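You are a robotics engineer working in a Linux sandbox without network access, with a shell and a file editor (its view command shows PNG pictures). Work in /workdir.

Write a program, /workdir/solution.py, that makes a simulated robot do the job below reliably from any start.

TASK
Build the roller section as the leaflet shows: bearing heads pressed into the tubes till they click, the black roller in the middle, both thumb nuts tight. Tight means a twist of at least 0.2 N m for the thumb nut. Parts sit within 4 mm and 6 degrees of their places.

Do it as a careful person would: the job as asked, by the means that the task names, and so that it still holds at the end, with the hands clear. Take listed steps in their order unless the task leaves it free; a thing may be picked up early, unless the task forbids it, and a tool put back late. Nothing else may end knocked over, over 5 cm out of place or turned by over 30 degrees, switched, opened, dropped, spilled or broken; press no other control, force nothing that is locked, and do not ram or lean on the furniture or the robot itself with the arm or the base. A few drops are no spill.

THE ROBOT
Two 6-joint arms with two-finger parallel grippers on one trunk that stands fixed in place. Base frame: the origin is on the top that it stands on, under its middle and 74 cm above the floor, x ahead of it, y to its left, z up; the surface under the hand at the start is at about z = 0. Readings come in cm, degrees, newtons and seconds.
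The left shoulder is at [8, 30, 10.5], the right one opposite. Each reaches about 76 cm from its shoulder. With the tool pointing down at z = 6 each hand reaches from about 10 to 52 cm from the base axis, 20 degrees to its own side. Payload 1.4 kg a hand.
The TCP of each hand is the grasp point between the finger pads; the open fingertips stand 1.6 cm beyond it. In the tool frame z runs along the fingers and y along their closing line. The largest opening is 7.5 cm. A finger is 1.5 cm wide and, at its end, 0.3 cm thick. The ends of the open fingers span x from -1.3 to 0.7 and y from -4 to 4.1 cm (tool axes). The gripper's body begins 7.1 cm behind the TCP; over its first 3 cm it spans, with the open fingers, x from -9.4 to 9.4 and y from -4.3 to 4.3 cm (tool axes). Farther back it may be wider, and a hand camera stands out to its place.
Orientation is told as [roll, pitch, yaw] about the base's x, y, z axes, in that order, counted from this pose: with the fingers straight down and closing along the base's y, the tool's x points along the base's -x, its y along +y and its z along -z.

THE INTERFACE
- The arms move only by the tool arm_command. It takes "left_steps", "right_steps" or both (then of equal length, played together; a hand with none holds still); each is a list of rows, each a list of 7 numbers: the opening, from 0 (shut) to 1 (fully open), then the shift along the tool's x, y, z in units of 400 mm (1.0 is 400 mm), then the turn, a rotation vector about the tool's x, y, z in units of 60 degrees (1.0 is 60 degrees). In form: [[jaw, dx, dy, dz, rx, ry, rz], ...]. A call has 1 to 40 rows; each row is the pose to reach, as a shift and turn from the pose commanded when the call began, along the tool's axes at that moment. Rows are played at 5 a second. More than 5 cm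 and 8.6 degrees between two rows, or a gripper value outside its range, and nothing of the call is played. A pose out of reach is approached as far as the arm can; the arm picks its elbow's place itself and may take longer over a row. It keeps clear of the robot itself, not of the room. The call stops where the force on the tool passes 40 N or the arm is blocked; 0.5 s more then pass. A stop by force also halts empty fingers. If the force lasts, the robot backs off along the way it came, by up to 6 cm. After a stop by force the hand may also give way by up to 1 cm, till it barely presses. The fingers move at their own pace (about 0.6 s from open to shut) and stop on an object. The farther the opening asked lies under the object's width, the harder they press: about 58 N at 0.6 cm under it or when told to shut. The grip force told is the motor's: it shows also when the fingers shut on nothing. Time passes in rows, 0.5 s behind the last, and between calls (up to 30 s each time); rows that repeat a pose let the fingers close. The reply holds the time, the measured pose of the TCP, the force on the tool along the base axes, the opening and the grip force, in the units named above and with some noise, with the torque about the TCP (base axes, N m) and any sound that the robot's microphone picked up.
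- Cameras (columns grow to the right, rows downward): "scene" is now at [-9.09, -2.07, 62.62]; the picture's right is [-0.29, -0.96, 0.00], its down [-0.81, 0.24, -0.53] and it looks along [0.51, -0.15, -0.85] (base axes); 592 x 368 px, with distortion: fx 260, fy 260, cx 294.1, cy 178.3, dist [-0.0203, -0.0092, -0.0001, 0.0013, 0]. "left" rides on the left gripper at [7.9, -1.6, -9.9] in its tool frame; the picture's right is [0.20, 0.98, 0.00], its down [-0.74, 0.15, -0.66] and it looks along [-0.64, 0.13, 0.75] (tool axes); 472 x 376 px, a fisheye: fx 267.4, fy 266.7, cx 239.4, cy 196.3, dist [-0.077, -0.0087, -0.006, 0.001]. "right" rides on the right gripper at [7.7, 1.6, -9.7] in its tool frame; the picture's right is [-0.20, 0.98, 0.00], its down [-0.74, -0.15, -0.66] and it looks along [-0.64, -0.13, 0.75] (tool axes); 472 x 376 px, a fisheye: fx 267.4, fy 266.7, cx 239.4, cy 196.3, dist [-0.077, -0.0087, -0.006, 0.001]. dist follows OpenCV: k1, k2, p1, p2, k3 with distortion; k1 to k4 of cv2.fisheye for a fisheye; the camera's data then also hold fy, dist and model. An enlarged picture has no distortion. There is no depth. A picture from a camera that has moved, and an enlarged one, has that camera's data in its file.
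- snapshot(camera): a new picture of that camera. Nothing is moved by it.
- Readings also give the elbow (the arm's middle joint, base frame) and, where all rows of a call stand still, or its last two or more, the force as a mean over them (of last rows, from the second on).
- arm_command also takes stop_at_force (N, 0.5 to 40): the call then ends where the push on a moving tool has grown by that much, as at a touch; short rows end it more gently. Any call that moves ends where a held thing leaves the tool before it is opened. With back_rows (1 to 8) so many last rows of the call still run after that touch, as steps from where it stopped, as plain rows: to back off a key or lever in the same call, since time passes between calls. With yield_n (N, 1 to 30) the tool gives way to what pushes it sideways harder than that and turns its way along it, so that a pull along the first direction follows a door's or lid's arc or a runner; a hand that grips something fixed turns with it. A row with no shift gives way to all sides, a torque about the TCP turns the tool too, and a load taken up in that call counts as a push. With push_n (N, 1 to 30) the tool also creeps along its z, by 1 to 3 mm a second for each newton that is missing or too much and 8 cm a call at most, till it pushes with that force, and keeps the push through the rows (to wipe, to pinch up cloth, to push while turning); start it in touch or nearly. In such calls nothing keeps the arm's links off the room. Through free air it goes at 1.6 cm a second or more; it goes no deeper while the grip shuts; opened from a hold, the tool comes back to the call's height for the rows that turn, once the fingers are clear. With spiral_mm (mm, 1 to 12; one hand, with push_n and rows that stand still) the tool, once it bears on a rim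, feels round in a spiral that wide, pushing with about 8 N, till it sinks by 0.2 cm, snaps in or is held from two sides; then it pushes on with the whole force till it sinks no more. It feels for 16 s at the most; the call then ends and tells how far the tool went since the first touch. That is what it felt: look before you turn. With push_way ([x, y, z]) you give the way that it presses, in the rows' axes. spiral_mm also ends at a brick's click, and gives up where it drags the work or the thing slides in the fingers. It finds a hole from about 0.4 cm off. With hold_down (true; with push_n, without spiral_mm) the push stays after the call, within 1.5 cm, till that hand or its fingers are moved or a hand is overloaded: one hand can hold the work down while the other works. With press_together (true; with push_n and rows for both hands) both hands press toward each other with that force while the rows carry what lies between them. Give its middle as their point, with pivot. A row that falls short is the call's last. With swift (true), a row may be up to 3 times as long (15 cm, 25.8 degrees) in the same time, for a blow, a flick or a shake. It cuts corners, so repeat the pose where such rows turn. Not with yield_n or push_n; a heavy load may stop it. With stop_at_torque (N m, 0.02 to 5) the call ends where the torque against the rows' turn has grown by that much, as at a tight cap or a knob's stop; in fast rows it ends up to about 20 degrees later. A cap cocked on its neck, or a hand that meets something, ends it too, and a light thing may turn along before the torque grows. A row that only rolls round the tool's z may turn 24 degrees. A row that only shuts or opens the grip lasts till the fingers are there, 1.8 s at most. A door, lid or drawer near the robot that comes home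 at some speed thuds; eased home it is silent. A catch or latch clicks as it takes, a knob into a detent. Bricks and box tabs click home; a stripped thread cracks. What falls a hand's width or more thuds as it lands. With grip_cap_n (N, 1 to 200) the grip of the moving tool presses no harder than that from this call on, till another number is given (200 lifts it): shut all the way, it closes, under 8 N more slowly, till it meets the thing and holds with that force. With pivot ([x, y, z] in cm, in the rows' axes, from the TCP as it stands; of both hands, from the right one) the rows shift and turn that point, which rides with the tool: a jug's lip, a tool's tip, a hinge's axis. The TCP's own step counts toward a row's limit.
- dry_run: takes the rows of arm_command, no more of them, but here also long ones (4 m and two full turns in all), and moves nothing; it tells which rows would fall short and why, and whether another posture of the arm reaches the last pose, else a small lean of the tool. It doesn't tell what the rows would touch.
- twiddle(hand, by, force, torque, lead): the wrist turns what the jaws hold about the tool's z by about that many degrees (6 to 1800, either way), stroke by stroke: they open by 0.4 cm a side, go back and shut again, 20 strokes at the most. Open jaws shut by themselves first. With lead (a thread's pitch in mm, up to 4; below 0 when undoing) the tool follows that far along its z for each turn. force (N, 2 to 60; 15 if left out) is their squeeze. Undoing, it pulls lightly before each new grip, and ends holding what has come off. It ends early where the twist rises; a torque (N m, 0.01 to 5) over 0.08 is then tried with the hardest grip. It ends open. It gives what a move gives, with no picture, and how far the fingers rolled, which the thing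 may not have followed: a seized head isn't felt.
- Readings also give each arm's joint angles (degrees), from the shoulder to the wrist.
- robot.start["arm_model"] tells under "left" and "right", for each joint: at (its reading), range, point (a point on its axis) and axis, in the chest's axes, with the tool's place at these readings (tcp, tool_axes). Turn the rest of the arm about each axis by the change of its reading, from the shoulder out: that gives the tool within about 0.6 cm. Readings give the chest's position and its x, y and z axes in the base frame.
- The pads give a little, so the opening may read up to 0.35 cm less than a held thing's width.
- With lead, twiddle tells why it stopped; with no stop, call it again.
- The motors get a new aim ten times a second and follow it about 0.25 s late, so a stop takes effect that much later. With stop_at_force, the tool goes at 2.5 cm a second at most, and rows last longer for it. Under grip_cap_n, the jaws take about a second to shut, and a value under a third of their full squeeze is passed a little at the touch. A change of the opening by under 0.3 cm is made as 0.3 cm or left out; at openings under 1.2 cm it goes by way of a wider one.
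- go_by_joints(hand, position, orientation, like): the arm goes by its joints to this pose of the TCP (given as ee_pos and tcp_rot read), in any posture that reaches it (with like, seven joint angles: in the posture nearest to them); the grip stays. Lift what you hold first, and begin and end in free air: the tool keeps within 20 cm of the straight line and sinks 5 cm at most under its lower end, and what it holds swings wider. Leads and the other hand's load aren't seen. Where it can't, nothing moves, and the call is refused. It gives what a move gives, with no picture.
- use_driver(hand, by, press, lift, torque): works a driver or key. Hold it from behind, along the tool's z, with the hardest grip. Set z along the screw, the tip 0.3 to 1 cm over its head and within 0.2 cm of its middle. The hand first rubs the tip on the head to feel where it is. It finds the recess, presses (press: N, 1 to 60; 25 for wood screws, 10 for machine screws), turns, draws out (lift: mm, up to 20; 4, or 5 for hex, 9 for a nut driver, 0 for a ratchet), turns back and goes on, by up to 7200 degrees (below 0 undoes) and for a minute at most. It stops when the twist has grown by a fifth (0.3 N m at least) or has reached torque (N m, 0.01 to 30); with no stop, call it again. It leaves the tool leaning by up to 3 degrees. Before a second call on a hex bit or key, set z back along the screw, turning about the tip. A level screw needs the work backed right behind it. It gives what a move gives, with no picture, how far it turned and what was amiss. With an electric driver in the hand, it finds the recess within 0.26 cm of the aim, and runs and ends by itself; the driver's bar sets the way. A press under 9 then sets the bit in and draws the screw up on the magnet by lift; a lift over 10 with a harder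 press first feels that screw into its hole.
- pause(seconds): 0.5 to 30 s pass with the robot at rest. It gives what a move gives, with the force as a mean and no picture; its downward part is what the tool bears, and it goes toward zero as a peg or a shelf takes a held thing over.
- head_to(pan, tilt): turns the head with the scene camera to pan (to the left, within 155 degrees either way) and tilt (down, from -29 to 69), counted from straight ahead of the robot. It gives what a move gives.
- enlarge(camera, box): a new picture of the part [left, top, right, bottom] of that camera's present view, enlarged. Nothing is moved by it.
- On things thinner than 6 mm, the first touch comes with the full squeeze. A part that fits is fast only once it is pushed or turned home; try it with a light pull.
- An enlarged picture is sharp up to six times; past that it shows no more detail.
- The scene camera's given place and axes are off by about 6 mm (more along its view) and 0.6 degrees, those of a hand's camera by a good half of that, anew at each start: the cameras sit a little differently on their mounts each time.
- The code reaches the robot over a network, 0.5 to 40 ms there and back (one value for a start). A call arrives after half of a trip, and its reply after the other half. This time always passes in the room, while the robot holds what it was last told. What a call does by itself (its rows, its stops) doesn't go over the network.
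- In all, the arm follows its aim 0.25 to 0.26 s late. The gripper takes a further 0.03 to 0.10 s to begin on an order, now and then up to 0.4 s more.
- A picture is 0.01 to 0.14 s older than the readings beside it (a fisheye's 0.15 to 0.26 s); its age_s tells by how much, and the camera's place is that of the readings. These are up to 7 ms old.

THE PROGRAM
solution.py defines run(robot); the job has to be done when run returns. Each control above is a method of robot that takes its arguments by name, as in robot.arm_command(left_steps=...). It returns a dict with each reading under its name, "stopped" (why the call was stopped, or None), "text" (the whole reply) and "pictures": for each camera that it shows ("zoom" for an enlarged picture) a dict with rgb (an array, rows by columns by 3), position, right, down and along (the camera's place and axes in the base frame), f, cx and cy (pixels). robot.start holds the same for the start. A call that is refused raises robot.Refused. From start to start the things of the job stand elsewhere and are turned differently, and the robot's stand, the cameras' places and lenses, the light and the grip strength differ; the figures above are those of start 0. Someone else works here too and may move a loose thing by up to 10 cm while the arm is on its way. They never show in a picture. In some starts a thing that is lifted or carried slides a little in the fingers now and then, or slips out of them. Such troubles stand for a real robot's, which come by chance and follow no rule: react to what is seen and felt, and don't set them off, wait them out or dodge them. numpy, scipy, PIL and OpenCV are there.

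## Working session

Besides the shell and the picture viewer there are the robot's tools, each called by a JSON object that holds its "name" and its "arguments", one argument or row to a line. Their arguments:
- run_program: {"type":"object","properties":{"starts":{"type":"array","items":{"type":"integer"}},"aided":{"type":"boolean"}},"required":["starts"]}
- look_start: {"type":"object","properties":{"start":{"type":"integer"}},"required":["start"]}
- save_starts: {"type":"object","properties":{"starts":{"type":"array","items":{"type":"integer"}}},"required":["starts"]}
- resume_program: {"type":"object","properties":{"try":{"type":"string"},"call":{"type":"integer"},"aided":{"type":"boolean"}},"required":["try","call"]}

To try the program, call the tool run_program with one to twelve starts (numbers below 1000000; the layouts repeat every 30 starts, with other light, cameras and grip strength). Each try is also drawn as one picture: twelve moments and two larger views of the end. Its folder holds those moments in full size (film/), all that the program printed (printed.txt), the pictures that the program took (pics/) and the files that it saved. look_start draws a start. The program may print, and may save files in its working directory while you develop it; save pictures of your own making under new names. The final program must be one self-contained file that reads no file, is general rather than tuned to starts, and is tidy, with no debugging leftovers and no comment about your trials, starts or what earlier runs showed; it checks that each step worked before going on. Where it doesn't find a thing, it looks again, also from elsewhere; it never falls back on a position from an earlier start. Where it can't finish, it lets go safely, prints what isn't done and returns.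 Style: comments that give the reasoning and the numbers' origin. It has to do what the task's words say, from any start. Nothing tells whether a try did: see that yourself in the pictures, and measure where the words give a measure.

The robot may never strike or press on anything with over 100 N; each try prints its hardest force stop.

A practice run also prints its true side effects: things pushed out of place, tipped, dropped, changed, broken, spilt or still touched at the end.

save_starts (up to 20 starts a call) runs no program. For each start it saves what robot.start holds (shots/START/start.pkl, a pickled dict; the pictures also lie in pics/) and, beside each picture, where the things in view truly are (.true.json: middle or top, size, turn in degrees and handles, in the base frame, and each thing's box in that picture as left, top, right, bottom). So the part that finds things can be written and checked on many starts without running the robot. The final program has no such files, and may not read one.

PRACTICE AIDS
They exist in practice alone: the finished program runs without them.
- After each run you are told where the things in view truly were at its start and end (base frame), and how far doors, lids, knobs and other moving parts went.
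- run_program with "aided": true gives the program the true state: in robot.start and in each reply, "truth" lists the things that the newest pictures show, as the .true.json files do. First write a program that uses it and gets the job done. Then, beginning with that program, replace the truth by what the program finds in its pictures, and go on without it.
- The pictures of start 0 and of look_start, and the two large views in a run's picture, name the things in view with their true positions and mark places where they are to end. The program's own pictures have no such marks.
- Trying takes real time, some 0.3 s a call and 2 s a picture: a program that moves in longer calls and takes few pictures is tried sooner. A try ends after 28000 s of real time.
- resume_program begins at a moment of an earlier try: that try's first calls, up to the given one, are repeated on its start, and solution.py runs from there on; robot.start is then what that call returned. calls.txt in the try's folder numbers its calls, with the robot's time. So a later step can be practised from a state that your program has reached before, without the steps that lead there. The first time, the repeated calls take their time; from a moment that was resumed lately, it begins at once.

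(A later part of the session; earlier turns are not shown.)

```bash
cd /workdir; cat src/p8*.py src/p9*.py
```

```text
# ---------------------------------------------------------------- picking and placing

STAND_OFF = 5       # a hand stops this far before a grasp, looks, and then comes straight
LEEWAY = 1.2        # the fingers open at least this much wider than a thing


def backed(tool, by):
    return tool @ pose(-by * Z)


def strain(q, slack):
    """How awkward postures are: best are joints in mid range and an elbow that is not stretched."""
    cost = (4 * np.maximum(1 - slack / (15 * DEG), 0) + (q[..., 4] / .9) ** 2 + (q[..., 5] / 2.2) ** 2
            + np.maximum(-q[..., 2] / .3 - 1.5, 0))
    return np.where(slack > 4 * DEG, cost, np.inf)


class Goal:
    """Poses, any of which will do for a thing, and the arms that may bring it there from `lift` above.

    `drawback(arm, q, tools)` is a further cost of doing the work in some postures.
    """

    def __init__(self, poses, arms, lift, drawback=None, in_the_way=(), costs=0, retreat=STAND_OFF):
        self.poses, self.arms, self.lift, self.retreat = poses.reshape(-1, 4, 4), arms, lift, retreat
        self.drawback, self.in_the_way = drawback, list(in_the_way)
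        self.costs = np.broadcast_to(costs, poses.shape[:-2]).ravel()


class Hands(Cell):
    """Getting things into a hand with a grasp that suits what is to be done, and putting them down."""

    def rate(self, arm, thing, goal, grasps=None):
        """For each grasp, the cost of the best of the goal's poses, and that pose."""
        grasps = grasps or thing.kind.grasps
        tools = goal.poses[:, None] @ grasps.poses
        q = arm.true.backward(tools)
        costs = np.full(q.shape[:2], np.inf)
        rows, columns = np.nonzero(arm.true.slack(q) > 4 * DEG)
        if len(rows):
            tools, q = tools[rows, columns], q[rows, columns]
            back, above = (arm.true.backward(T) for T in (backed(tools, goal.retreat), shifted(tools, goal.lift * Z)))
            cost = strain(q, np.min([arm.true.slack(each) for each in (q, back, above)], 0)) + goal.costs[rows]
            cost += goal.drawback(arm, q, tools) if goal.drawback else 0
            best = np.argsort(cost)[:min(2500, np.isfinite(cost).sum())]
            obstacles = self.obstacles(arm, [thing], with_arm=False) + goal.in_the_way
            for width in set(grasps.widths):
                some, room = best[grasps.widths[columns[best]] == width], 1.2
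                for postures in (q, back):
                    room = np.minimum(room, arm.room(postures[some], obstacles, width + LEEWAY, far=1.2))
                    some, room = some[room > .1], room[room > .1]
                costs[rows[some], columns[some]] = cost[some] + 3 * (1.2 - room) ** 2
        return costs.min(0) + grasps.costs, goal.poses[costs.argmin(0)]

    def rate_held(self, arm, goal):
        costs, poses = self.rate(arm, arm.held, goal, Grasps([inverse(arm.grip)], [arm.held_width + .15], [0]))
        return costs[0], poses[0]

    def lying(self, thing, T=None):
        return Goal((thing.T if T is None else T) @ thing.kind.turns, self.arms, 3)

    def holder(self, thing):
        return next((arm for arm in self.arms if arm.held is thing), None)

    # Looking closely.

    def sight(self, view, thing, cov):
        others = [other for other in self.things if other is not thing]
        sight = max((fit(view, thing.shape, thing.T, cov, others) for _ in range(2)), key=lambda sight: sight.score)
        note('  sight', thing.kind.name if thing.kind else 'frame', sight.edges, sight.colour, sight.count,
             gap(sight.T, thing.T)[:3], angle(sight.T[:3, 2], thing.T[:3, 2]) / DEG, true_error(thing, sight.T))
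        return sight

    def locate(self, view, thing, cov):
        """Correct a thing's pose by a hand's view; a round thing keeps its turn about its axis."""
        sight = self.sight(view, thing, cov)
        if sight.score < SURE:
            raise Setback(f'the {thing.name} is not where it should be')
        thing.T = sight.T if thing.shape in (FRAME, GUIDE) else nearest_turn(sight.T, thing.T)
        holder = self.holder(thing)
        if holder:
            holder.grip = inverse(holder.tool()) @ thing.T

    def check_grip(self, arm, view=None):
        """See how a thing sits in the fingers: centred between them, but perhaps slid or turned."""
        thing = arm.held
        if arm.width() < arm.held_width - .5:
            raise Setback(f'the {thing.name} has left the fingers')
        lever = np.eye(6)
        lever[:3, 3:] = np.cross(np.eye(3), arm.tool()[:3, 3] - thing.T[:3, 3])     # it turns about the pads
        self.locate(view or self.close_up(arm, thing.skin()), thing,
                    lever @ spread((.5, .15, .5), (2, 8, 2), arm.tool()) @ lever.T)

    # Single moves.

    def widest(self, arm, tool, width, thing):
        """The widest opening that leaves the fingers room."""
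        q, obstacles = arm.true.backward(tool[None]), self.obstacles(arm, [thing])
        openings = np.minimum(width + np.array([2.4, 1.8, LEEWAY]), OPEN)
        return openings[np.argmax([arm.room(q, obstacles, opening, far=.6)[0] for opening in openings])]

    def take(self, arm, thing, grasp, width):
        """From the stand-off, close the fingers on a thing."""
        tool = thing.T @ grasp
        arm.opening = self.widest(arm, tool, width, thing)
        arm.slide(backed(tool, 2.5))
        arm.slide(tool, .15)
        arm.settle(tool, within=.15, tries=3, upright=1)
        off = (inverse(arm.tool()) @ tool)[1, 3]
        arm.jaws(0)
        note('  took', thing.name, arm.width(), width, gap(arm.tool(), tool)[:3])
        if abs(arm.width() + .15 - width) > .4:         # the pads give by 0.1 to 0.2 cm
            self.let_go(arm, thing, width)
            raise Setback(f'the fingers missed the {thing.name}')
        arm.held, arm.held_width, arm.grip = thing, arm.width(), pose(-off * Y) @ inverse(arm.tool()) @ thing.T

    def let_go(self, arm, thing, width=None):
        """Open and draw back along the fingers."""
        arm.held = None
        arm.relax()
        arm.jaws(self.widest(arm, arm.tool(), width or arm.held_width + .15, thing))
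        arm.slide(backed(arm.tool(), STAND_OFF - .5), .2)

    def pick(self, arm, thing, uses):
        """Pick a thing up with the grasp that is best now and, by the costs `uses`, later."""
        grasps, uses = thing.kind.grasps.only(np.isfinite(uses)), uses[np.isfinite(uses)]
        for _ in range(3):
            costs, poses = self.rate(arm, thing, self.lying(thing), grasps)
            best = np.argmin(costs + uses)
            if np.isinf(costs[best]):
                return      # it lies otherwise than was thought, and the way to fetch it is planned anew
            thing.T = planned = poses[best]
            note('pick', arm.hand, thing.name, thing.middle(), costs[best], uses[best], grasps.poses[best][:3, 3], grasps.poses[best][:3, 2])
            arm.opening = min(grasps.widths[best] + 3.5, OPEN)
            self.travel(arm, backed(planned @ grasps.poses[best], STAND_OFF))
            self.locate(self.close_up(arm, thing.skin()), thing, spread(.7, 12 if thing.shape is NUT else 4))
            cost = self.rate(arm, thing, Goal(thing.T, self.arms, 3), grasps.only([best]))[0][0]
            moved = norm(thing.skin() - carry(planned, thing.shape.skin)).max()
            if moved < .5 or moved < 2 and cost < costs[best] + 2.5:
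                self.take(arm, thing, grasps.poses[best], grasps.widths[best])
                arm.slide(shifted(arm.tool(), 3 * Z), .15)
                return self.check_grip(arm)

    def travel(self, arm, tool):
        """Go to a tool pose; the other arm, unless it is at work, first makes way if it is near."""
        q, other = arm.true.backward(tool), self.other(arm)
        if not other.busy and arm.room(q[None], self.obstacles(arm)[-3:], far=12, top=False)[0] < 10:
            other.park()
        arm.travel(q)

    def hover(self, arm, goal):
        """Carry what a hand holds to above the goal's best pose, and return that pose."""
        cost, T = self.rate_held(arm, goal)
        if np.isinf(cost):
            raise Setback(f'the {arm.held.name} cannot be set down as it is held')
        note('hover', arm.hand, arm.held.name, cost, T[:3, 3])
        self.travel(arm, shifted(T, goal.lift * Z) @ inverse(arm.grip))
        return T

    def lower(self, arm, goal):
        """Set what a hand holds down on the top or in a cradle, and keep hold of it."""
        T = self.hover(arm, goal)
        self.check_grip(arm)
        ends = carry(arm.grip, np.array([arm.held.shape.low, arm.held.shape.high]) * Z)
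        arm.settle(shifted(T, .8 * Z) @ inverse(arm.grip), ends, within=.2, tries=3)
        arm.slide(shifted(T, -.25 * Z) @ inverse(arm.grip), .1)       # the top's height is known to about that

    def put_down(self, arm, goal):
        self.lower(arm, goal)
        self.let_go(arm, arm.held)

    def hand_over(self, giver, uses):
        """Pass a thing to the other hand in the air, if that can take it with a grasp of finite `uses`."""
        thing, taker = giver.held, self.other(giver)
        grasps, turns = thing.kind.grasps, thing.kind.turns
        choices = RANDOM.permutation(np.argwhere(np.tile(np.isfinite(uses), (len(turns), 1))))[:900]
        holds = turns[choices[:, 0]] @ grasps.poses[choices[:, 1]]
        fist, room = Cloud(giver.true.hand_balls(giver.width() + LEEWAY / 2)), np.full(len(holds), 1.)
        for i, (hold, width) in enumerate(zip(holds, grasps.widths[choices[:, 1]])):
            balls = taker.true.hand_balls(width + LEEWAY / 2)
            room[i] = min((fist.distance(carry(giver.grip @ hold, balls[:, :3])) - balls[:, 3]).min(), 1)
        costs = uses[choices[:, 1]] + 4 * (1 - room) ** 2
        keep = np.flatnonzero(room > .25)[np.argsort(costs[room > .25])][:200]
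        # The hands meet between the arms, high enough to be clear of all that stands on the top.
        first = RANDOM.uniform(*(giver.true.limits + (15 * DEG, -15 * DEG)).T, (150000, 6))
        tools = giver.true.forward(first)
        near = (np.abs(tools[:, :3, 3] - (27, 0, 19)) < (10, 10, 4)).all(1) & (tools[:, 2, 2] < .2)
        first, things = first[near][:500], tools[near][:500] @ giver.grip
        second = taker.true.backward(things[:, None] @ holds[keep])
        total = strain(first, giver.true.slack(first))[:, None] + strain(second, taker.true.slack(second)) + costs[keep]
        obstacles = self.obstacles(giver, with_arm=False)
        for i, j in zip(*np.unravel_index(np.argsort(total, None)[:min(150, np.isfinite(total).sum())], total.shape)):
            hold, width = holds[keep[j]], grasps.widths[choices[keep[j], 1]]
            mine = np.array([first[i], giver.true.backward(backed(things[i] @ inverse(giver.grip), STAND_OFF))])
            theirs = np.array([second[i, j], taker.true.backward(backed(things[i] @ hold, STAND_OFF))])
            links = Cloud(giver.true.balls(first[i], 0)[2 * len(FINGER):] + (0, 0, 0, 1))
            if (min(giver.true.slack(mine).min(), taker.true.slack(theirs).min()) > 8 * DEG
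                    and giver.room(mine, obstacles, None, thing.shape, giver.grip).min() > 2
                    and taker.room(theirs, obstacles + [links], width).min() > 1):
                break
        else:
            return False
        note('hand over', giver.hand, thing.name, total[i, j], room[keep[j]], first[i] / DEG, second[i, j] / DEG, hold[:3, 3], hold[:3, 2])
        self.travel(giver, giver.true.forward(first[i]))
        self.check_grip(giver)
        giver.busy, taker.opening = True, min(width + 3.5, OPEN)
        self.travel(taker, backed(thing.T @ hold, STAND_OFF))
        self.locate(self.close_up(taker, thing.skin()), thing, spread(.5, 3))
        self.take(taker, thing, hold, width)
        giver.busy, giver.held = False, None
        taker.push(0 * Z, 0 * Z)        # it takes up the weight
        self.let_go(giver, thing)
        self.check_grip(taker)
        return True

    # Choosing the moves.

    def spots(self, room, radii, count):
        """Bare places on the top, best those at the given distances from the left and right arms' feet."""
        spots = self.bare[self.bare[:, 3] > room, :3]
        for thing in self.things:
            if not self.holder(thing):
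                spots = spots[thing.distance(spots + Z) > room]
        costs = sum((norm(spots - arm.true.foot[:3, 3]) - radius) ** 2 for arm, radius in zip(self.arms, radii))
        chosen = []
        for spot in spots[np.argsort(costs)]:
            if len(chosen) < count and all(norm(spot - other) > 3.5 for other in chosen):
                chosen.append(spot)
        return chosen

    def rests(self, thing, uses=None):
        """Where to put a thing down, right way up, so that it can be picked up for a use: costs by arm and grasp."""
        others = [other for other in self.things + self.fixtures + self.clutter if other is not thing]

        def vacant(T):
            skin = carry(T, thing.shape.skin)
            return all(other.distance(skin).min() > (-.4 if other in self.boards else .8) for other in others)

        if thing.shape in (HEAD, NUT):
            places = [(resting(thing.shape, pose(), spot, 0), 0) for spot in self.spots(3.5, (33, 33), 5)]
        else:
            places = [(resting(thing.shape, way, spot, 0), 5) for spot in self.spots(3.5, (33, 33), 3)
                      for way in attitudes((90,), 90, 180 if thing.shape is GUIDE else 360)]
        if thing.shape in STEEL + BLACK:        # a tube may roll on the bare top, so the cradles come first
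            for cradle in self.cradles:
                for flip in FLIPS:
                    places += [(T, 0) for T in cradle @ flip @ pose(np.outer((0, -1.5, 1.5), Z)) if vacant(T)][:1]
        places = [(T, cost) for T, cost in places if vacant(T)]
        costs = np.array([cost + min((self.rate(arm, thing, self.lying(thing, T))[0] + use).min() for arm, use in uses.items())
                          if uses else cost for T, cost in places])
        poses = np.array([T for T, _ in places]).reshape(-1, 4, 4)[np.isfinite(costs)]
        if not len(poses):
            raise Setback(f'there is no place to put the {thing.name}')
        return Goal(poses[:, None] @ thing.kind.turns, self.arms, 3, costs=costs[np.isfinite(costs), None])

    def free(self, arm):
        if arm.held:
            self.put_down(arm, self.rests(arm.held))

    def fetch(self, thing, goal, pick=True):
        """Get a thing into a hand that can bring it to the goal, and return that arm.

        Where no one grasp serves both ends, the thing goes by way of the top or of the other hand.
        Without `pick` it is only made to lie so that one grasp serves.
        """
        uses = {arm: self.rate(arm, thing, goal)[0] for arm in goal.arms}
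        if np.isinf(list(uses.values())).all():
            raise Setback(f'no hand can bring the {thing.name} to its place')
        for _ in range(8):
            holder = self.holder(thing)
            if holder:
                if holder in uses and self.rate_held(holder, goal)[0] < np.min(list(uses.values())) + 8:
                    return holder
                rest, other = self.rests(thing, uses), self.other(holder)
                cost = self.rate_held(holder, rest)[0]
                # A hand-over counts as much as a rest that costs 6 more than the use itself.
                if other in uses and not other.held and cost > uses[other].min() + 6 and self.hand_over(holder, uses[other]):
                    continue
                if np.isfinite(cost):
                    self.put_down(holder, rest)
                    continue
                self.free(other)
                if not self.hand_over(holder, self.rate(other, thing, rest)[0]):
                    raise Setback(f'the {thing.name} cannot be turned')
                continue
            picks = {arm: self.rate(arm, thing, self.lying(thing))[0] for arm in self.arms}
            later, arm = uses, min(uses, key=lambda arm: (picks[arm] + uses[arm]).min())
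            if np.isfinite(picks[arm] + uses[arm]).any() and not pick:
                return arm
            if np.isinf(picks[arm] + uses[arm]).all():
                rest = self.rests(thing, uses)
                later = {arm: np.minimum(self.rate(arm, thing, rest)[0], 20) for arm in self.arms}
                arm = min(later, key=lambda arm: (picks[arm] + later[arm]).min())
            if np.isinf(picks[arm]).all():
                raise Setback(f'no hand can get at the {thing.name}')
            self.free(arm)
            self.pick(arm, thing, later[arm])
        raise Setback(f'the {thing.name} could not be fetched')


# ---------------------------------------------------------------- the job

PRESSING_HAND = Shape([rod(2.6, (0, 6)), rod(4, (6, 12)), rod(7, (12, 30))], pitch=9)    # room kept over a tube
ROLLER_HEIGHT = NOTCH_FLOOR + AXLE_RADIUS
GUIDE_TOP = WALL_TOP + 2 * GUIDE_HALF[0]


def heads_in(tube):
    return (STEEL if tube.shape in STEEL else BLACK).index(tube.shape)


class Job(Hands):

    def line_up(self, arm, base, seat, height, points, doubt):
        """Bring what a hand holds to a height over its seat, a pose in the frame of the thing `base`.

        One picture shows both, so the arm's errors drop out. Returns the seat's pose.
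        """
        thing = arm.held
        for _ in range(3):
            around = carry(base.T @ seat, points[:, None] + 2.6 * circle(8)).reshape(-1, 3)
            view = self.close_up(arm, np.vstack([thing.skin(), around]), .8 if base.shape is not FRAME else 6)
            self.check_grip(arm, view)
            self.locate(view, base, doubt)
            T = base.T @ seat if thing.shape is GUIDE else nearest_turn(base.T @ seat, thing.T)
            tool = shifted(T, height * Z) @ inverse(arm.grip)
            far = norm(gap(tool, arm.tool())[:3])
            if far > .6:
                arm.slide(tool, .1)
            arm.settle(tool, carry(arm.grip, points))
            if far < .6:
                break
        return T

    # Rollers.

    def seat_for_head(self, mouth, in_the_way):
        def wrist_load(arm, q, tools):      # the wrist is soft: a push should pass close by its joints
            return norm(arm.true.torques(q, Z, 30 * Z)[:, 3:])

        return Goal(mouth @ KINDS[HEAD].turns, [self.right], PLUG + .7, wrist_load, in_the_way)

    def plan_press(self, tube):
        """Where the left hand is to stand a tube, open end up, so that the right one can press a head into it."""
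        upright = pose((TUBE_END + AXLE_TOP) * Z) @ FLIPS[1:] if heads_in(tube) else pose(TUBE_END * Z) @ FLIPS
        plans = []
        for spot in self.spots(4, (40, 32), 5):
            mouth = pose(spot + upright[0, :3, 3] + TUBE_END * Z)
            stand = Goal(shifted(upright, spot)[:, None] @ tube.kind.turns, [self.left], 2,
                         in_the_way=[Thing(PRESSING_HAND, mouth)])
            costs, poses = self.rate(self.left, tube, stand)
            best = costs.argmin()
            if np.isfinite(costs[best]):
                q = self.left.true.backward(poses[best] @ tube.kind.grasps.poses[best])
                seat = self.seat_for_head(mouth, [Thing(tube.shape, poses[best]),
                                                  Cloud(self.left.true.balls(q, 2 * TUBE_RADIUS) + (0, 0, 0, .5))])
                plans.append((costs[best] + self.rate(self.right, tube, seat, KINDS[HEAD].grasps)[0].min(), stand, seat))
        if not any(np.isfinite(plan[0]) for plan in plans):
            raise Setback('there is no room to press')
        note('plans', np.array([plan[0] for plan in plans]))
        return min(plans, key=lambda plan: plan[0])[1:]

    def handiest(self, shape, goal):
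        """The loose thing of a shape that is in a hand, or else easiest to bring to a goal."""
        things = [thing for thing in self.things if thing.shape is shape and not thing.fitted]
        if not things:
            raise Setback(f'no {KINDS[shape].name} is in sight')
        uses = {arm: np.minimum(self.rate(arm, things[0], goal)[0], 30) for arm in goal.arms}
        return min(things, key=lambda thing: -1 if self.holder(thing) else min(
            (self.rate(arm, thing, self.lying(thing))[0] + use).min() for arm, use in uses.items()))

    def press_head(self, tube):
        left, right = self.arms
        stand, seat = self.plan_press(tube)
        self.fetch(tube, stand, pick=False)
        head = self.handiest(HEAD, seat)
        self.fetch(head, seat)
        self.fetch(tube, stand)
        self.lower(left, stand)
        left.busy = True
        left.push(-3 * Z, left.grip[:3, 3])
        end = FLIPS[int(tube.T[2, 2] < 0)] @ pose(TUBE_END * Z)
        self.hover(right, self.seat_for_head(tube.T @ end, self.obstacles(right)[-3:]))
        for _ in range(4):
            T = self.line_up(right, tube, end, PLUG + .3, -PLUG * Z[None], spread(.4, 1))
            right.slide(shifted(T, .2 * Z) @ inverse(right.grip), .07)
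            note('  entered', (inverse(T) @ head.T)[:3, 3])
            if head.T[2, 3] - T[2, 3] < .55 and self.click_home(right):
                break
            right.slide(shifted(T, (PLUG + .7) * Z) @ inverse(right.grip), .1)
        else:
            raise Setback('the head does not click home')
        self.things.remove(head)
        tube.T, tube.shape = tube.T @ end @ pose(-TUBE_END * Z), (STEEL if tube.shape in STEEL else BLACK)[heads_in(tube) + 1]
        left.grip = inverse(left.tool()) @ tube.T
        self.let_go(right, tube)
        left.busy = False
        right.park()
        left.slide(shifted(left.tool(), 2 * Z), .15)
        self.check_grip(left)

    def click_home(self, arm):
        """Push harder by steps till the click is heard; the robot stops by itself at 40 N."""
        self.heard = ''
        for force in (10, 18, 24, 29, 33, 37):
            stop = arm.push(-force * Z, arm.grip[:3, 3])
            note('  push', force, arm.held.T[:3, 3], self.reply[arm.hand + '_contact_force'], self.heard)
            if 'snap' in self.heard or stop:
                break
        return 'snap' in self.heard

    def slot(self, index):
        """The pose of a roller in the frame; they are counted from the end that is farther from the robot."""
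        return pose((NOTCH_PITCH * (1 - index), 0, ROLLER_HEIGHT), 90 * DEG * X)

    def lay_roller(self, roller, index):
        goal = Goal((self.frame.T @ self.slot(index) @ FLIPS)[:, None] @ roller.kind.turns, self.arms, 2.6)
        arm = self.fetch(roller, goal)
        T = self.hover(arm, goal)
        seat = self.slot(index) @ FLIPS[int(T[:3, 2] @ (self.frame.T @ self.slot(index))[:3, 2] < 0)]
        axles = np.outer((-WALL_IN, WALL_IN), Z)
        for _ in range(4):
            # The hubs, of radius 1.2, stay just over the walls while it is lined up.
            T = self.line_up(arm, self.frame, seat, WALL_TOP + 1.2 + .2 - ROLLER_HEIGHT, axles, FRAME_DOUBT)
            arm.slide(shifted(T, -.3 * Z) @ inverse(arm.grip), .06)
            view = self.look(arm)
            self.check_grip(arm, view)
            self.locate(view, self.frame, FRAME_DOUBT)
            off = carry(roller.T, axles) - carry(self.frame.T @ seat, axles)
            note('  laid', off.ravel())
            if norm(off).max() < .5:
                break
            arm.slide(shifted(T, 2.6 * Z) @ inverse(arm.grip), .1)
        else:
            raise Setback('the roller does not sink into its notches')
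        self.let_go(arm, roller)
        roller.fitted, roller.T = True, self.frame.T @ seat

    # Guides and nuts.

    def fit_guide(self, side):
        stud = side * STUD
        seats = pose(stud * Y + (WALL_TOP + GUIDE_HALF[0]) * Z, 90 * DEG * Y) @ (FLIPS[:, None] @ KINDS[GUIDE].turns).reshape(-1, 4, 4)

        def off_stud(arm, q, tools):        # held at the stud's hole, that hole is steered best
            return .3 * norm(tools[:, :2, 3] - carry(self.frame.T, stud[None])[0, :2])

        goal = Goal(self.frame.T @ seats, self.arms, STUD_TOP - WALL_TOP + .8, off_stud)
        guide = self.handiest(GUIDE, goal)
        arm = self.fetch(guide, goal)
        seat = inverse(self.frame.T) @ self.hover(arm, goal)
        hole, pin = carry(inverse(seat), np.array([stud, stud * (-1, 1, 1)]) + WALL_TOP * Z)
        for _ in range(6):
            T = self.line_up(arm, self.frame, seat, STUD_TOP - WALL_TOP + .25, np.array([hole, hole, hole, pin]), FRAME_DOUBT)
            arm.slide(shifted(T, (PIN_TOP - WALL_TOP + .4) * Z) @ inverse(arm.grip), .06)
            note('  on stud', guide.T[:3, 3] - T[:3, 3], carry(guide.T, np.array([hole, pin])) - carry(T, np.array([hole, pin])))
            if carry(guide.T, hole[None])[0, 2] < STUD_TOP - 1:
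                arm.settle(shifted(T, (PIN_TOP - WALL_TOP + .3) * Z) @ inverse(arm.grip), carry(arm.grip, np.array([hole, pin])))
                arm.slide(shifted(T, -.3 * Z) @ inverse(arm.grip), .06)
                view = self.look(arm)
                self.check_grip(arm, view)
                self.locate(view, self.frame, FRAME_DOUBT)
                off = carry(guide.T, np.array([hole, pin])) - carry(self.frame.T @ seat, np.array([hole, pin]))
                note('  guide', off.ravel())
                if norm(off).max() < .5:
                    break
            arm.slide(shifted(T, goal.lift * Z) @ inverse(arm.grip), .1)
        else:
            raise Setback('the guide does not go over its stud and pin')
        self.let_go(arm, guide)
        guide.fitted, guide.T = True, self.frame.T @ seat

    def start_nut(self, side):
        seat = pose(side * STUD + STUD_TOP * Z)
        goal = Goal(self.frame.T @ seat @ KINDS[NUT].turns, self.arms, 1.,
                    lambda arm, q, tools: 12 * angle(tools[:, :3, 2], -Z))
        nut = self.handiest(NUT, goal)
        arm = self.fetch(nut, goal)
        self.hover(arm, goal)
        T = self.line_up(arm, self.frame, seat, .25, np.zeros((1, 3)), FRAME_DOUBT)
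        return arm, nut, T

    def prepare(self):
        self.aim_head()
        self.inventory()
        for arm in self.arms:
            self.calibrate(arm, self.frame)
            arm.park()

    def make_roller(self, index):
        shapes = BLACK if index == 1 else STEEL
        tube = max((thing for thing in self.things if thing.shape in shapes and not thing.fitted),
                   key=lambda tube: (heads_in(tube), -tube.T[0, 3]))
        while heads_in(tube) < 2:
            self.press_head(tube)
            checkpoint(self, f'pressed {index}')
        self.lay_roller(tube, index)
        checkpoint(self, f'laid {index}')


FRAME_DOUBT = spread(.35, (.5, .5, 1))
```

```bash
cd /workdir; cat dev/dbg.py; for f in x6 x7 x8 x9; do echo "--- $f"; cat dev/$f.py; done; echo; cat tmp/fake.py; cat tmp/g1.py; cat tmp/g2.py; cat tmp/fits.py
```

```text
# ---- development only
import pickle as _pk, time as _tm, traceback as _tb
np.set_printoptions(precision=2,suppress=True,linewidth=220)
_out=open('out.txt','w'); _S={'t':0,'n':0,'truth':None,'p':0}; _LOG=[]; _VIEWS=[]; _FITS=[]
def note(*a):
    _out.write(f"[{_S['n']}|{_S['t']:.0f}] "+' '.join(f'{x:.2f}' if isinstance(x,(float,np.floating)) else str(x) for x in a)+'\n'); _out.flush()
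class _Proxy:
    def __init__(s,robot): s._r=robot; s.start=robot.start; s.Refused=robot.Refused; _LOG.append(('start',{},_strip(robot.start))); _S['truth']=robot.start.get('truth')
    def __getattr__(s,name):
        def f(**k):
            _S['n']+=1
            try: r=getattr(s._r,name)(**k)
            except s.Refused as e:
                note('REFUSED',name,str(e)[:300]); _LOG.append((name,k,{'refused':str(e)})); raise
            _S['t']=r.get('time_s',_S['t']); _S['truth']=r.get('truth',_S['truth']); _LOG.append((name,k,_strip(r)))
            ex=[l for l in r['text'].split('\n') if l and not l.startswith(('left_','right_','time_s','chest','head pan')) and 'joints allow a turn' not in l]
            _S['p']+=len(r.get('pictures') or {})
            if name not in('snapshot','enlarge') and ex and not (len(ex)==1 and len(ex[0])<0): note('  >',name,' / '.join(ex)[:400])
            return r
        return f
def _strip(r): return {k:({c:{a:(b.shape if a=='rgb' else b) for a,b in p.items()} for c,p in v.items()} if k=='pictures' else v) for k,v in r.items()}
_vi=View.__init__
def _vinit(s,picture,T,balls=np.zeros((0,4))):
    _vi(s,picture,T,balls); s.id=len(_VIEWS); p=dict(picture)
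    if 'position' not in p: cv2.imwrite(f'survey{s.id}.png',p['rgb'][...,::-1]); p['rgb']=f'survey{s.id}.png'
    else: p['rgb']=_S['p']
    _VIEWS.append((p,T,balls.astype(np.float32)))
View.__init__=_vinit
for _k,_l in (('STEEL',STEEL),('BLACK',BLACK)):
    for _i,_s in enumerate(_l): _s.key=f'{_k}[{_i}]'
for _k in ('FRAME','HEAD','GUIDE','NUT','BOARD','BLOCK','LEAFLET','LEAFLET_FOOT'): globals()[_k].key=_k
def true_of(thing,T=None):
    m=carry(thing.T if T is None else T,thing.shape.middle[None])[0]; n={'steel tube':'steel','black tube':'rubber'}.get(thing.kind.name,thing.kind.name) if thing.kind else 'roller frame'
    c=[t for t in _S['truth'] or [] if n in t['name'] and 'centre' in t]
    return (min(c,key=lambda t:norm(np.array(t['centre'])-m)),m) if c else (None,m)
def true_error(thing,T=None):
    t,m=true_of(thing,T)
    return '' if t is None else f"err{(m-t['centre']).round(2)} t{t['tilt']}"
class _P(_pk.Pickler):
    def persistent_id(s,o):
        if isinstance(o,Shape) and hasattr(o,'key'): return o.key
        if isinstance(o,_Proxy): return 'robot'
def checkpoint(job,label=''):
    r=job.reply; job.reply={k:v for k,v in r.items() if k!='pictures'}; note('CHECKPOINT',label)
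    with open(f"ck{_S['n']}.pkl",'wb') as f: _P(f).dump(job)
    job.reply=r
def restore(robot,blob):
    import io,base64,zlib
    class U(_pk.Unpickler):
        def persistent_load(s,k): return robot if k=='robot' else eval(k)
        def find_class(s,m,n): return globals()[n] if isinstance(globals().get(n),type) and not m.startswith(('numpy','scipy')) else super().find_class(m,n)
    return U(io.BytesIO(zlib.decompress(base64.b64decode(blob)))).load()
import sys as _sys,types as _ty
_m=_sys.modules['_sol']=_ty.ModuleType('_sol')
for _k,_v in list(globals().items()):
    if isinstance(_v,type) and _v.__module__==globals().get('__name__','builtins'): _v.__module__='_sol'; setattr(_m,_k,_v)
def _name(shape):
    return getattr(shape,'key',None) or next((k for k,v in globals().items() if v is shape),None)
_fit=fit
def fit(view,shape,guess,cov,others=(),search=True):
    s=_fit(view,shape,guess,cov,others,search)
    if isinstance(_VIEWS[view.id][0]['rgb'],int): _FITS.append(dict(view=view.id,n=_S['n'],shape=_name(shape),guess=guess,cov=cov,others=[(_name(o.shape),o.T) for o in others],T=s.T,edges=s.edges,colour=s.colour,count=s.count,search=search))
    return s
_EXTRA={}
RESUME=globals().get('RESUME')
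_run=run
def run(robot):
    t=_tm.time()
    try: _run(_Proxy(robot))
    except BaseException: note(_tb.format_exc()); print(_tb.format_exc()[-600:])
    finally:
        note('real',_tm.time()-t,'cpu',_tm.process_time()); _pk.dump(dict(log=_LOG,views=_VIEWS,fits=_FITS,extra=_EXTRA),open('dbg.pkl','wb'))
--- x6
def run(robot):
    c=Job(robot); c.fixtures.append(Thing(Shape([box((52,70),(-60,60),(0,30)),box((15,56),(-60,60),(0,6))],pitch=9),pose()))
    c.aim_head(); c.inventory(); c.fixtures.pop()
    for a in c.arms:
        c.calibrate(a,c.frame); a.park()
    checkpoint(c,'calibrated')
    for i in range(3): c.make_roller(i)
    for side in (1,-1): c.fit_guide(side); checkpoint(c,'guide')
    for a in c.arms: a.park()
    c.survey(); checkpoint(c,'guides')
--- x7
def run(robot):
    c=restore(robot,RESUME); c.__class__=Job; c.call('pause',seconds=.5)
    for side in (1,-1): c.fit_guide(side); checkpoint(c,'guide')
    for a in c.arms: a.park()
    a,n,T=c.start_nut(1); checkpoint(c,'nut')
    c.close_up(None,n.skin(),4)
--- x8
def run(robot):
    c=restore(robot,RESUME); c.__class__=Job; c.call('pause',seconds=.5)
    c.things=[t for t in c.things if not(t.shape is NUT and t.T[1,3]>30)]
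    c.frame.T=shifted(c.frame.T,np.array([39.55,-7.0,0])-c.frame.T[:3,3])
    nut=[t for t in c.things if t.shape is NUT][0]
    seat = pose(STUD + STUD_TOP * Z)
    goal = Goal(c.frame.T @ seat @ KINDS[NUT].turns, [c.right], 1., lambda arm, q, tools: 30 * angle(tools[:, :3, 2], -Z)+2*np.abs(q[:,5]+90*DEG),retreat=0)
    a=c.fetch(nut,goal); c.hover(a,goal); note('q',a.q()/DEG,a.tool()[:3,2],a.grip[:3,3])
    T=c.line_up(a,c.frame,seat,.3,np.zeros((1,3)),spread(.15,.3)); checkpoint(c,'lined')
    def st(l):
        c.close_up(a,np.vstack([nut.skin(),nut.skin()-1.5*Z]),.5); r=c.reply
        note(l,a.q()/DEG,a.tool()[:3,3],a.width(),r['right_contact_force'],r['right_moment'],[(t['centre'],t['tilt'],t.get('yaw')) for t in _S['truth'] if 'nut' in t['name'] and t['centre'][2]>6],c.heard)
    st('lined')
    a.slide(shifted(T,-.6*Z)@inverse(a.grip),.05); st('down')
    a.push(-3*Z,0*Z); st('push'); checkpoint(c,'pushed')
    for k in range(4):
        aim=a.aim.copy(); aim[5]+=45*DEG; a.drive(aim[None],1.); st('turn')
    checkpoint(c,'turned')
--- x9
def run(robot):
    c=restore(robot,RESUME); c.__class__=Job; c.call('pause',seconds=.5)
    a=c.right; nut=[t for t in c.things if t.shape is NUT][0]; axis=pose(nut.T[:3,3]); 
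    def st(l,pic=True):
        if pic: c.close_up(a,np.vstack([nut.skin(),nut.skin()-1.*Z]),.5)
        r=c.reply
        note(l,a.q()[5]/DEG,(a.aim-a.motors)/DEG,a.tool()[:3,3],a.width(),r['right_finger_force'],r['right_contact_force'],r['right_moment'],[(t['centre'],t['tilt'],t.get('yaw')) for t in _S['truth'] if 'nut' in t['name'] and t['centre'][2]>6 or 'frame' in t['name']],c.heard)
    tool0=pose(axis[:3,3]*(1,1,0)+10.4*Z)@spin(Z,np.arctan2(axis[1,3]+30,axis[0,3]-8))@spin(Y,np.pi)
    def path(a0,a1,dz): return a.true.backward(shifted(axis@spin(-Z,np.linspace(a0,a1,60)*DEG)@inverse(axis)@tool0,dz*Z))
    dz=-.64
    a.command(np.array([a.aim]*2),grip_cap_n=200); a.jaws(0); st('shut')
    try: a.follow(path(-115,115,dz),2,stop_at_torque=.12)
    except Setback as e: note(e)
    st('stop'); note(c.reply['text'])
    f=-gap(a.tool(),tool0)[5]/DEG
    for k in range(4):
        a.relax(); a.jaws(4.6); a.renew_aim(); a.follow(np.vstack([a.q(),path(f,-20,dz)]),1.); f=10; a.jaws(0); st('regrip')
        for g in (-20,-10,0):
            a.follow(path(g,g+10,dz),1.); st('step')

exec(open('/workdir/tmp/w.py').read())
import traceback
VERB=len(sys.argv)==2; LOG=[]
_note=note
def note(*a):
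    if a[0] in('pick','hover','hand over','plans'): LOG.append(a)
    if VERB and 'settle' not in str(a[0]) and 'sight' not in str(a[0]): _note(f'[{F.t:.0f}]',*a)
def true_error(*a): return ''
def checkpoint(*a): pass
class Fake:
    Refused=KeyError
    def __init__(s,start):
        s.start=start; s.r=dict(start,stopped=None,text=''); s.t=0; s.n=0
    def put(s,a,q):
        T=a.read.forward(q); s.r=dict(s.r); s.r[a.hand+'_ee_pos']=T[:3,3]; s.r[a.hand+'_tcp_rot']=Rotation.from_matrix(T[:3,:3]*(-1,1,-1)).as_euler('xyz',degrees=True); s.r['heard']=''
    def arm_command(s,left_steps=None,right_steps=None,**k):
        a=c.left if left_steps else c.right; rows=np.array(left_steps or right_steps); s.t+=.5+.2*len(rows); s.n+=1
        T=a.read.forward(a.aim)@pose(rows[-1,1:4]*40,rows[-1,4:]*60*DEG); q=a.read.backward(T); q=q-a.load(q)/STIFFNESS
        if not s.pushing: s.put(a,q)
        w=rows[-1,0]*OPEN; s.r[a.hand+'_grip_width']=w if w>0 else s.w[a.hand]-.15
        if s.pushing: s.r=dict(s.r,heard='snap')
        return s.r
    pushing=False; w={}
    def go_by_joints(s,**k): return s.r
    def pause(s,seconds): s.t+=1; return s.r
FRICTION*=0; LOAD_FRICTION*=0; SAG*=0; PLAY[:]=1e-7
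_take=Hands.take
def take(s,arm,thing,grasp,width): F.w[arm.hand]=width; _take(s,arm,thing,grasp,width)
Hands.take=take
_push=Arm.push
def push(s,*a,**k):
    F.pushing=True; r=_push(s,*a,**k); F.pushing=False; return r
Arm.push=push
Hands.sight=lambda s,view,thing,cov: Sight(thing.T,cov,1,1,99)
def look(s,arm,box=None): F.t+=1; return 1
Cell.look=look
def build(s):
    global c,F
    F=Fake(pickle.load(open(f'/workdir/shots/{s}/start.pkl','rb'))); c=Job(F); th=[]
    for a in c.arms: a.true.foot=nudged(a.read.foot,np.array([.5,0,0,0,-1*DEG,0]))
    for t in truth(s):
        if 'size' not in t: continue
        sh,T=tpose(t)
        if sh is None or any(x.shape is sh and norm(x.T[:3,3]-T[:3,3])<1 for x in th): continue
        if t['tilt']>5 and sh in(HEAD,NUT,GUIDE):
            m=np.array(t['centre']); ax=Z if sh is not GUIDE or t['tilt']<45 else None
            axis=spin(Z,RANDOM.uniform(0,6.3))[:3,0] if sh is not GUIDE else T[:3,2] if t['tilt']>45 else T[:3,1]
            T=pose(m)@spin(axis,t['tilt']*DEG)@pose(-m)@T
        th.append(Thing(sh,T))
    c.frame=[t for t in th if t.shape is FRAME][0]
    if c.frame.T[:3,0]@(1,-.3,0)<0: c.frame.T=c.frame.T@spin(Z,np.pi)
    B=[t for t in th if t.shape is BLACK[0]][0].T[:3,3]*(1,1,0); o=B-(29.9,14,0)
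    th=[t for t in th if t.shape is not BOARD]+[Thing(BOARD,pose(o+(37.3,19.8,0))),Thing(BOARD,pose(o+(37.5,-35.5,0))),Thing(BLOCK,pose(o+(43,28,1.2))),Thing(LEAFLET,pose(o+(54.8,-8,0),LEAFLET_LEAN*DEG*Y))]
    c.things=th; c.boards=th[-4:-2]; c.cradles=[t.T for t in th if t.shape in(STEEL[0],BLACK[0])]
    inv=pickle.load(open('/workdir/tmp/inv0.pkl','rb')); c.clutter=[Cloud(b+np.r_[o,0]) for b in inv['clutter']]
    g=np.array([(x,y,0,9.) for x in range(8,50,2) for y in range(-40,40,2)]); c.bare=g
    for a in c.arms: F.put(a,np.array([105*a.side,15,-5,62,0,0])*DEG); a.aim=np.array([105*a.side,15,-5,62,0,0])*DEG
    c.call('pause',seconds=1); return c
def brief():
    o=[]
    for a in LOG:
        o.append('|' if a[0]=='plans' else f"{dict(pick='^',hover='v').get(a[0],'>>')}{a[1][0].upper()}{a[2].split()[-1][0]}{a[4] if a[0]=='pick' else a[3]:.0f}")
    LOG.clear(); return ' '.join(o)
for s in map(int,sys.argv[1:]):
    c=build(s); t=time.time()
    try:
        for i in range(3): c.make_roller(i); LOG.append(('plans',))
        for side in(1,-1): c.fit_guide(side)
        for side in(1,-1):
            a,n,T=c.start_nut(side); LOG.append(('pick',a.hand,'deg',0,angle(a.tool()[:3,2],-Z)/DEG)); c.let_go(a,n); n.fitted=True
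        e='ok'
    except Setback as x: e='SETBACK '+str(x)
    except Exception: e=traceback.format_exc()[-900:]
    print(s,e,f'sim {F.t:.0f} cpu {time.time()-t:.0f}',brief(),flush=True)
src=open('/workdir/tmp/fake.py').read(); exec(src[:src.index('for s in map(int')])
VERB=False
_route=Arm.route
def route(s,goal,margin=2.):
    try: return _route(s,goal,margin)
    except Setback:
        ob=c.obstacles(s); load=(s.held.shape,s.grip) if s.held else (None,None); ends=np.array([s.q(),goal]); print(ends/DEG,s.true.forward(ends)[:,:3,3],c.other(s).tool()[:3,3],'bare',s.room(ends,[],None,*load))
        for o in ob:
            r=s.room(ends,[o],None,*load,top=False)
            if r.min()<2.5: print('  ',getattr(o,'name','cloud'),np.mean(o.bounds(),0),r)
        raise
Arm.route=route
for s in map(int,sys.argv[1:]):
    c=build(s)
    try: c.make_roller(0); print('ok')
    except Setback as e: print(e)
exec(open('/workdir/tmp/w.py').read())
R=Run(sys.argv[1]); hand=sys.argv[2]; a,b=map(int,sys.argv[3:5]); c=R.cell(); arm=getattr(c,hand)
for i in range(a,b):
    n,k,r=R.log[i]
    if hand+'_ee_pos' not in r: continue
    q=arm.read.backward(Chain.tool_reading(r,hand))
    ex=[l for l in r['text'].split('\n') if l and not l.startswith(('left_','right_','time_s','chest','head pan')) and 'joints allow a turn' not in l]
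    print(i,n[:5],len(k.get(hand+'_steps',[])),np.array(r[hand+'_ee_pos']),(q/DEG).round(1),r[hand+'_contact_force'],r[hand+'_moment'],' '.join(ex)[:80])
exec(open('/workdir/tmp/w.py').read())
R=Run(sys.argv[1]); a=[int(x) for x in sys.argv[2:]]; lo,hi=(a+[10**6])[:2] if a else (0,10**6)
best={}
for f in R.fits:
    k=(f['view'],f['shape'],tuple(f['guess'][:3,3].round(3)))
    if lo<=f['n']<=hi and (k not in best or f['edges']+.5*min(f['colour'],.8)>best[k]['edges']+.5*min(best[k]['colour'],.8)): best[k]=f
fs=list(best.values())[:16]; sheet([R.show(f,size=400 if len(fs)>4 else 470) for f in fs],cols=4)
```

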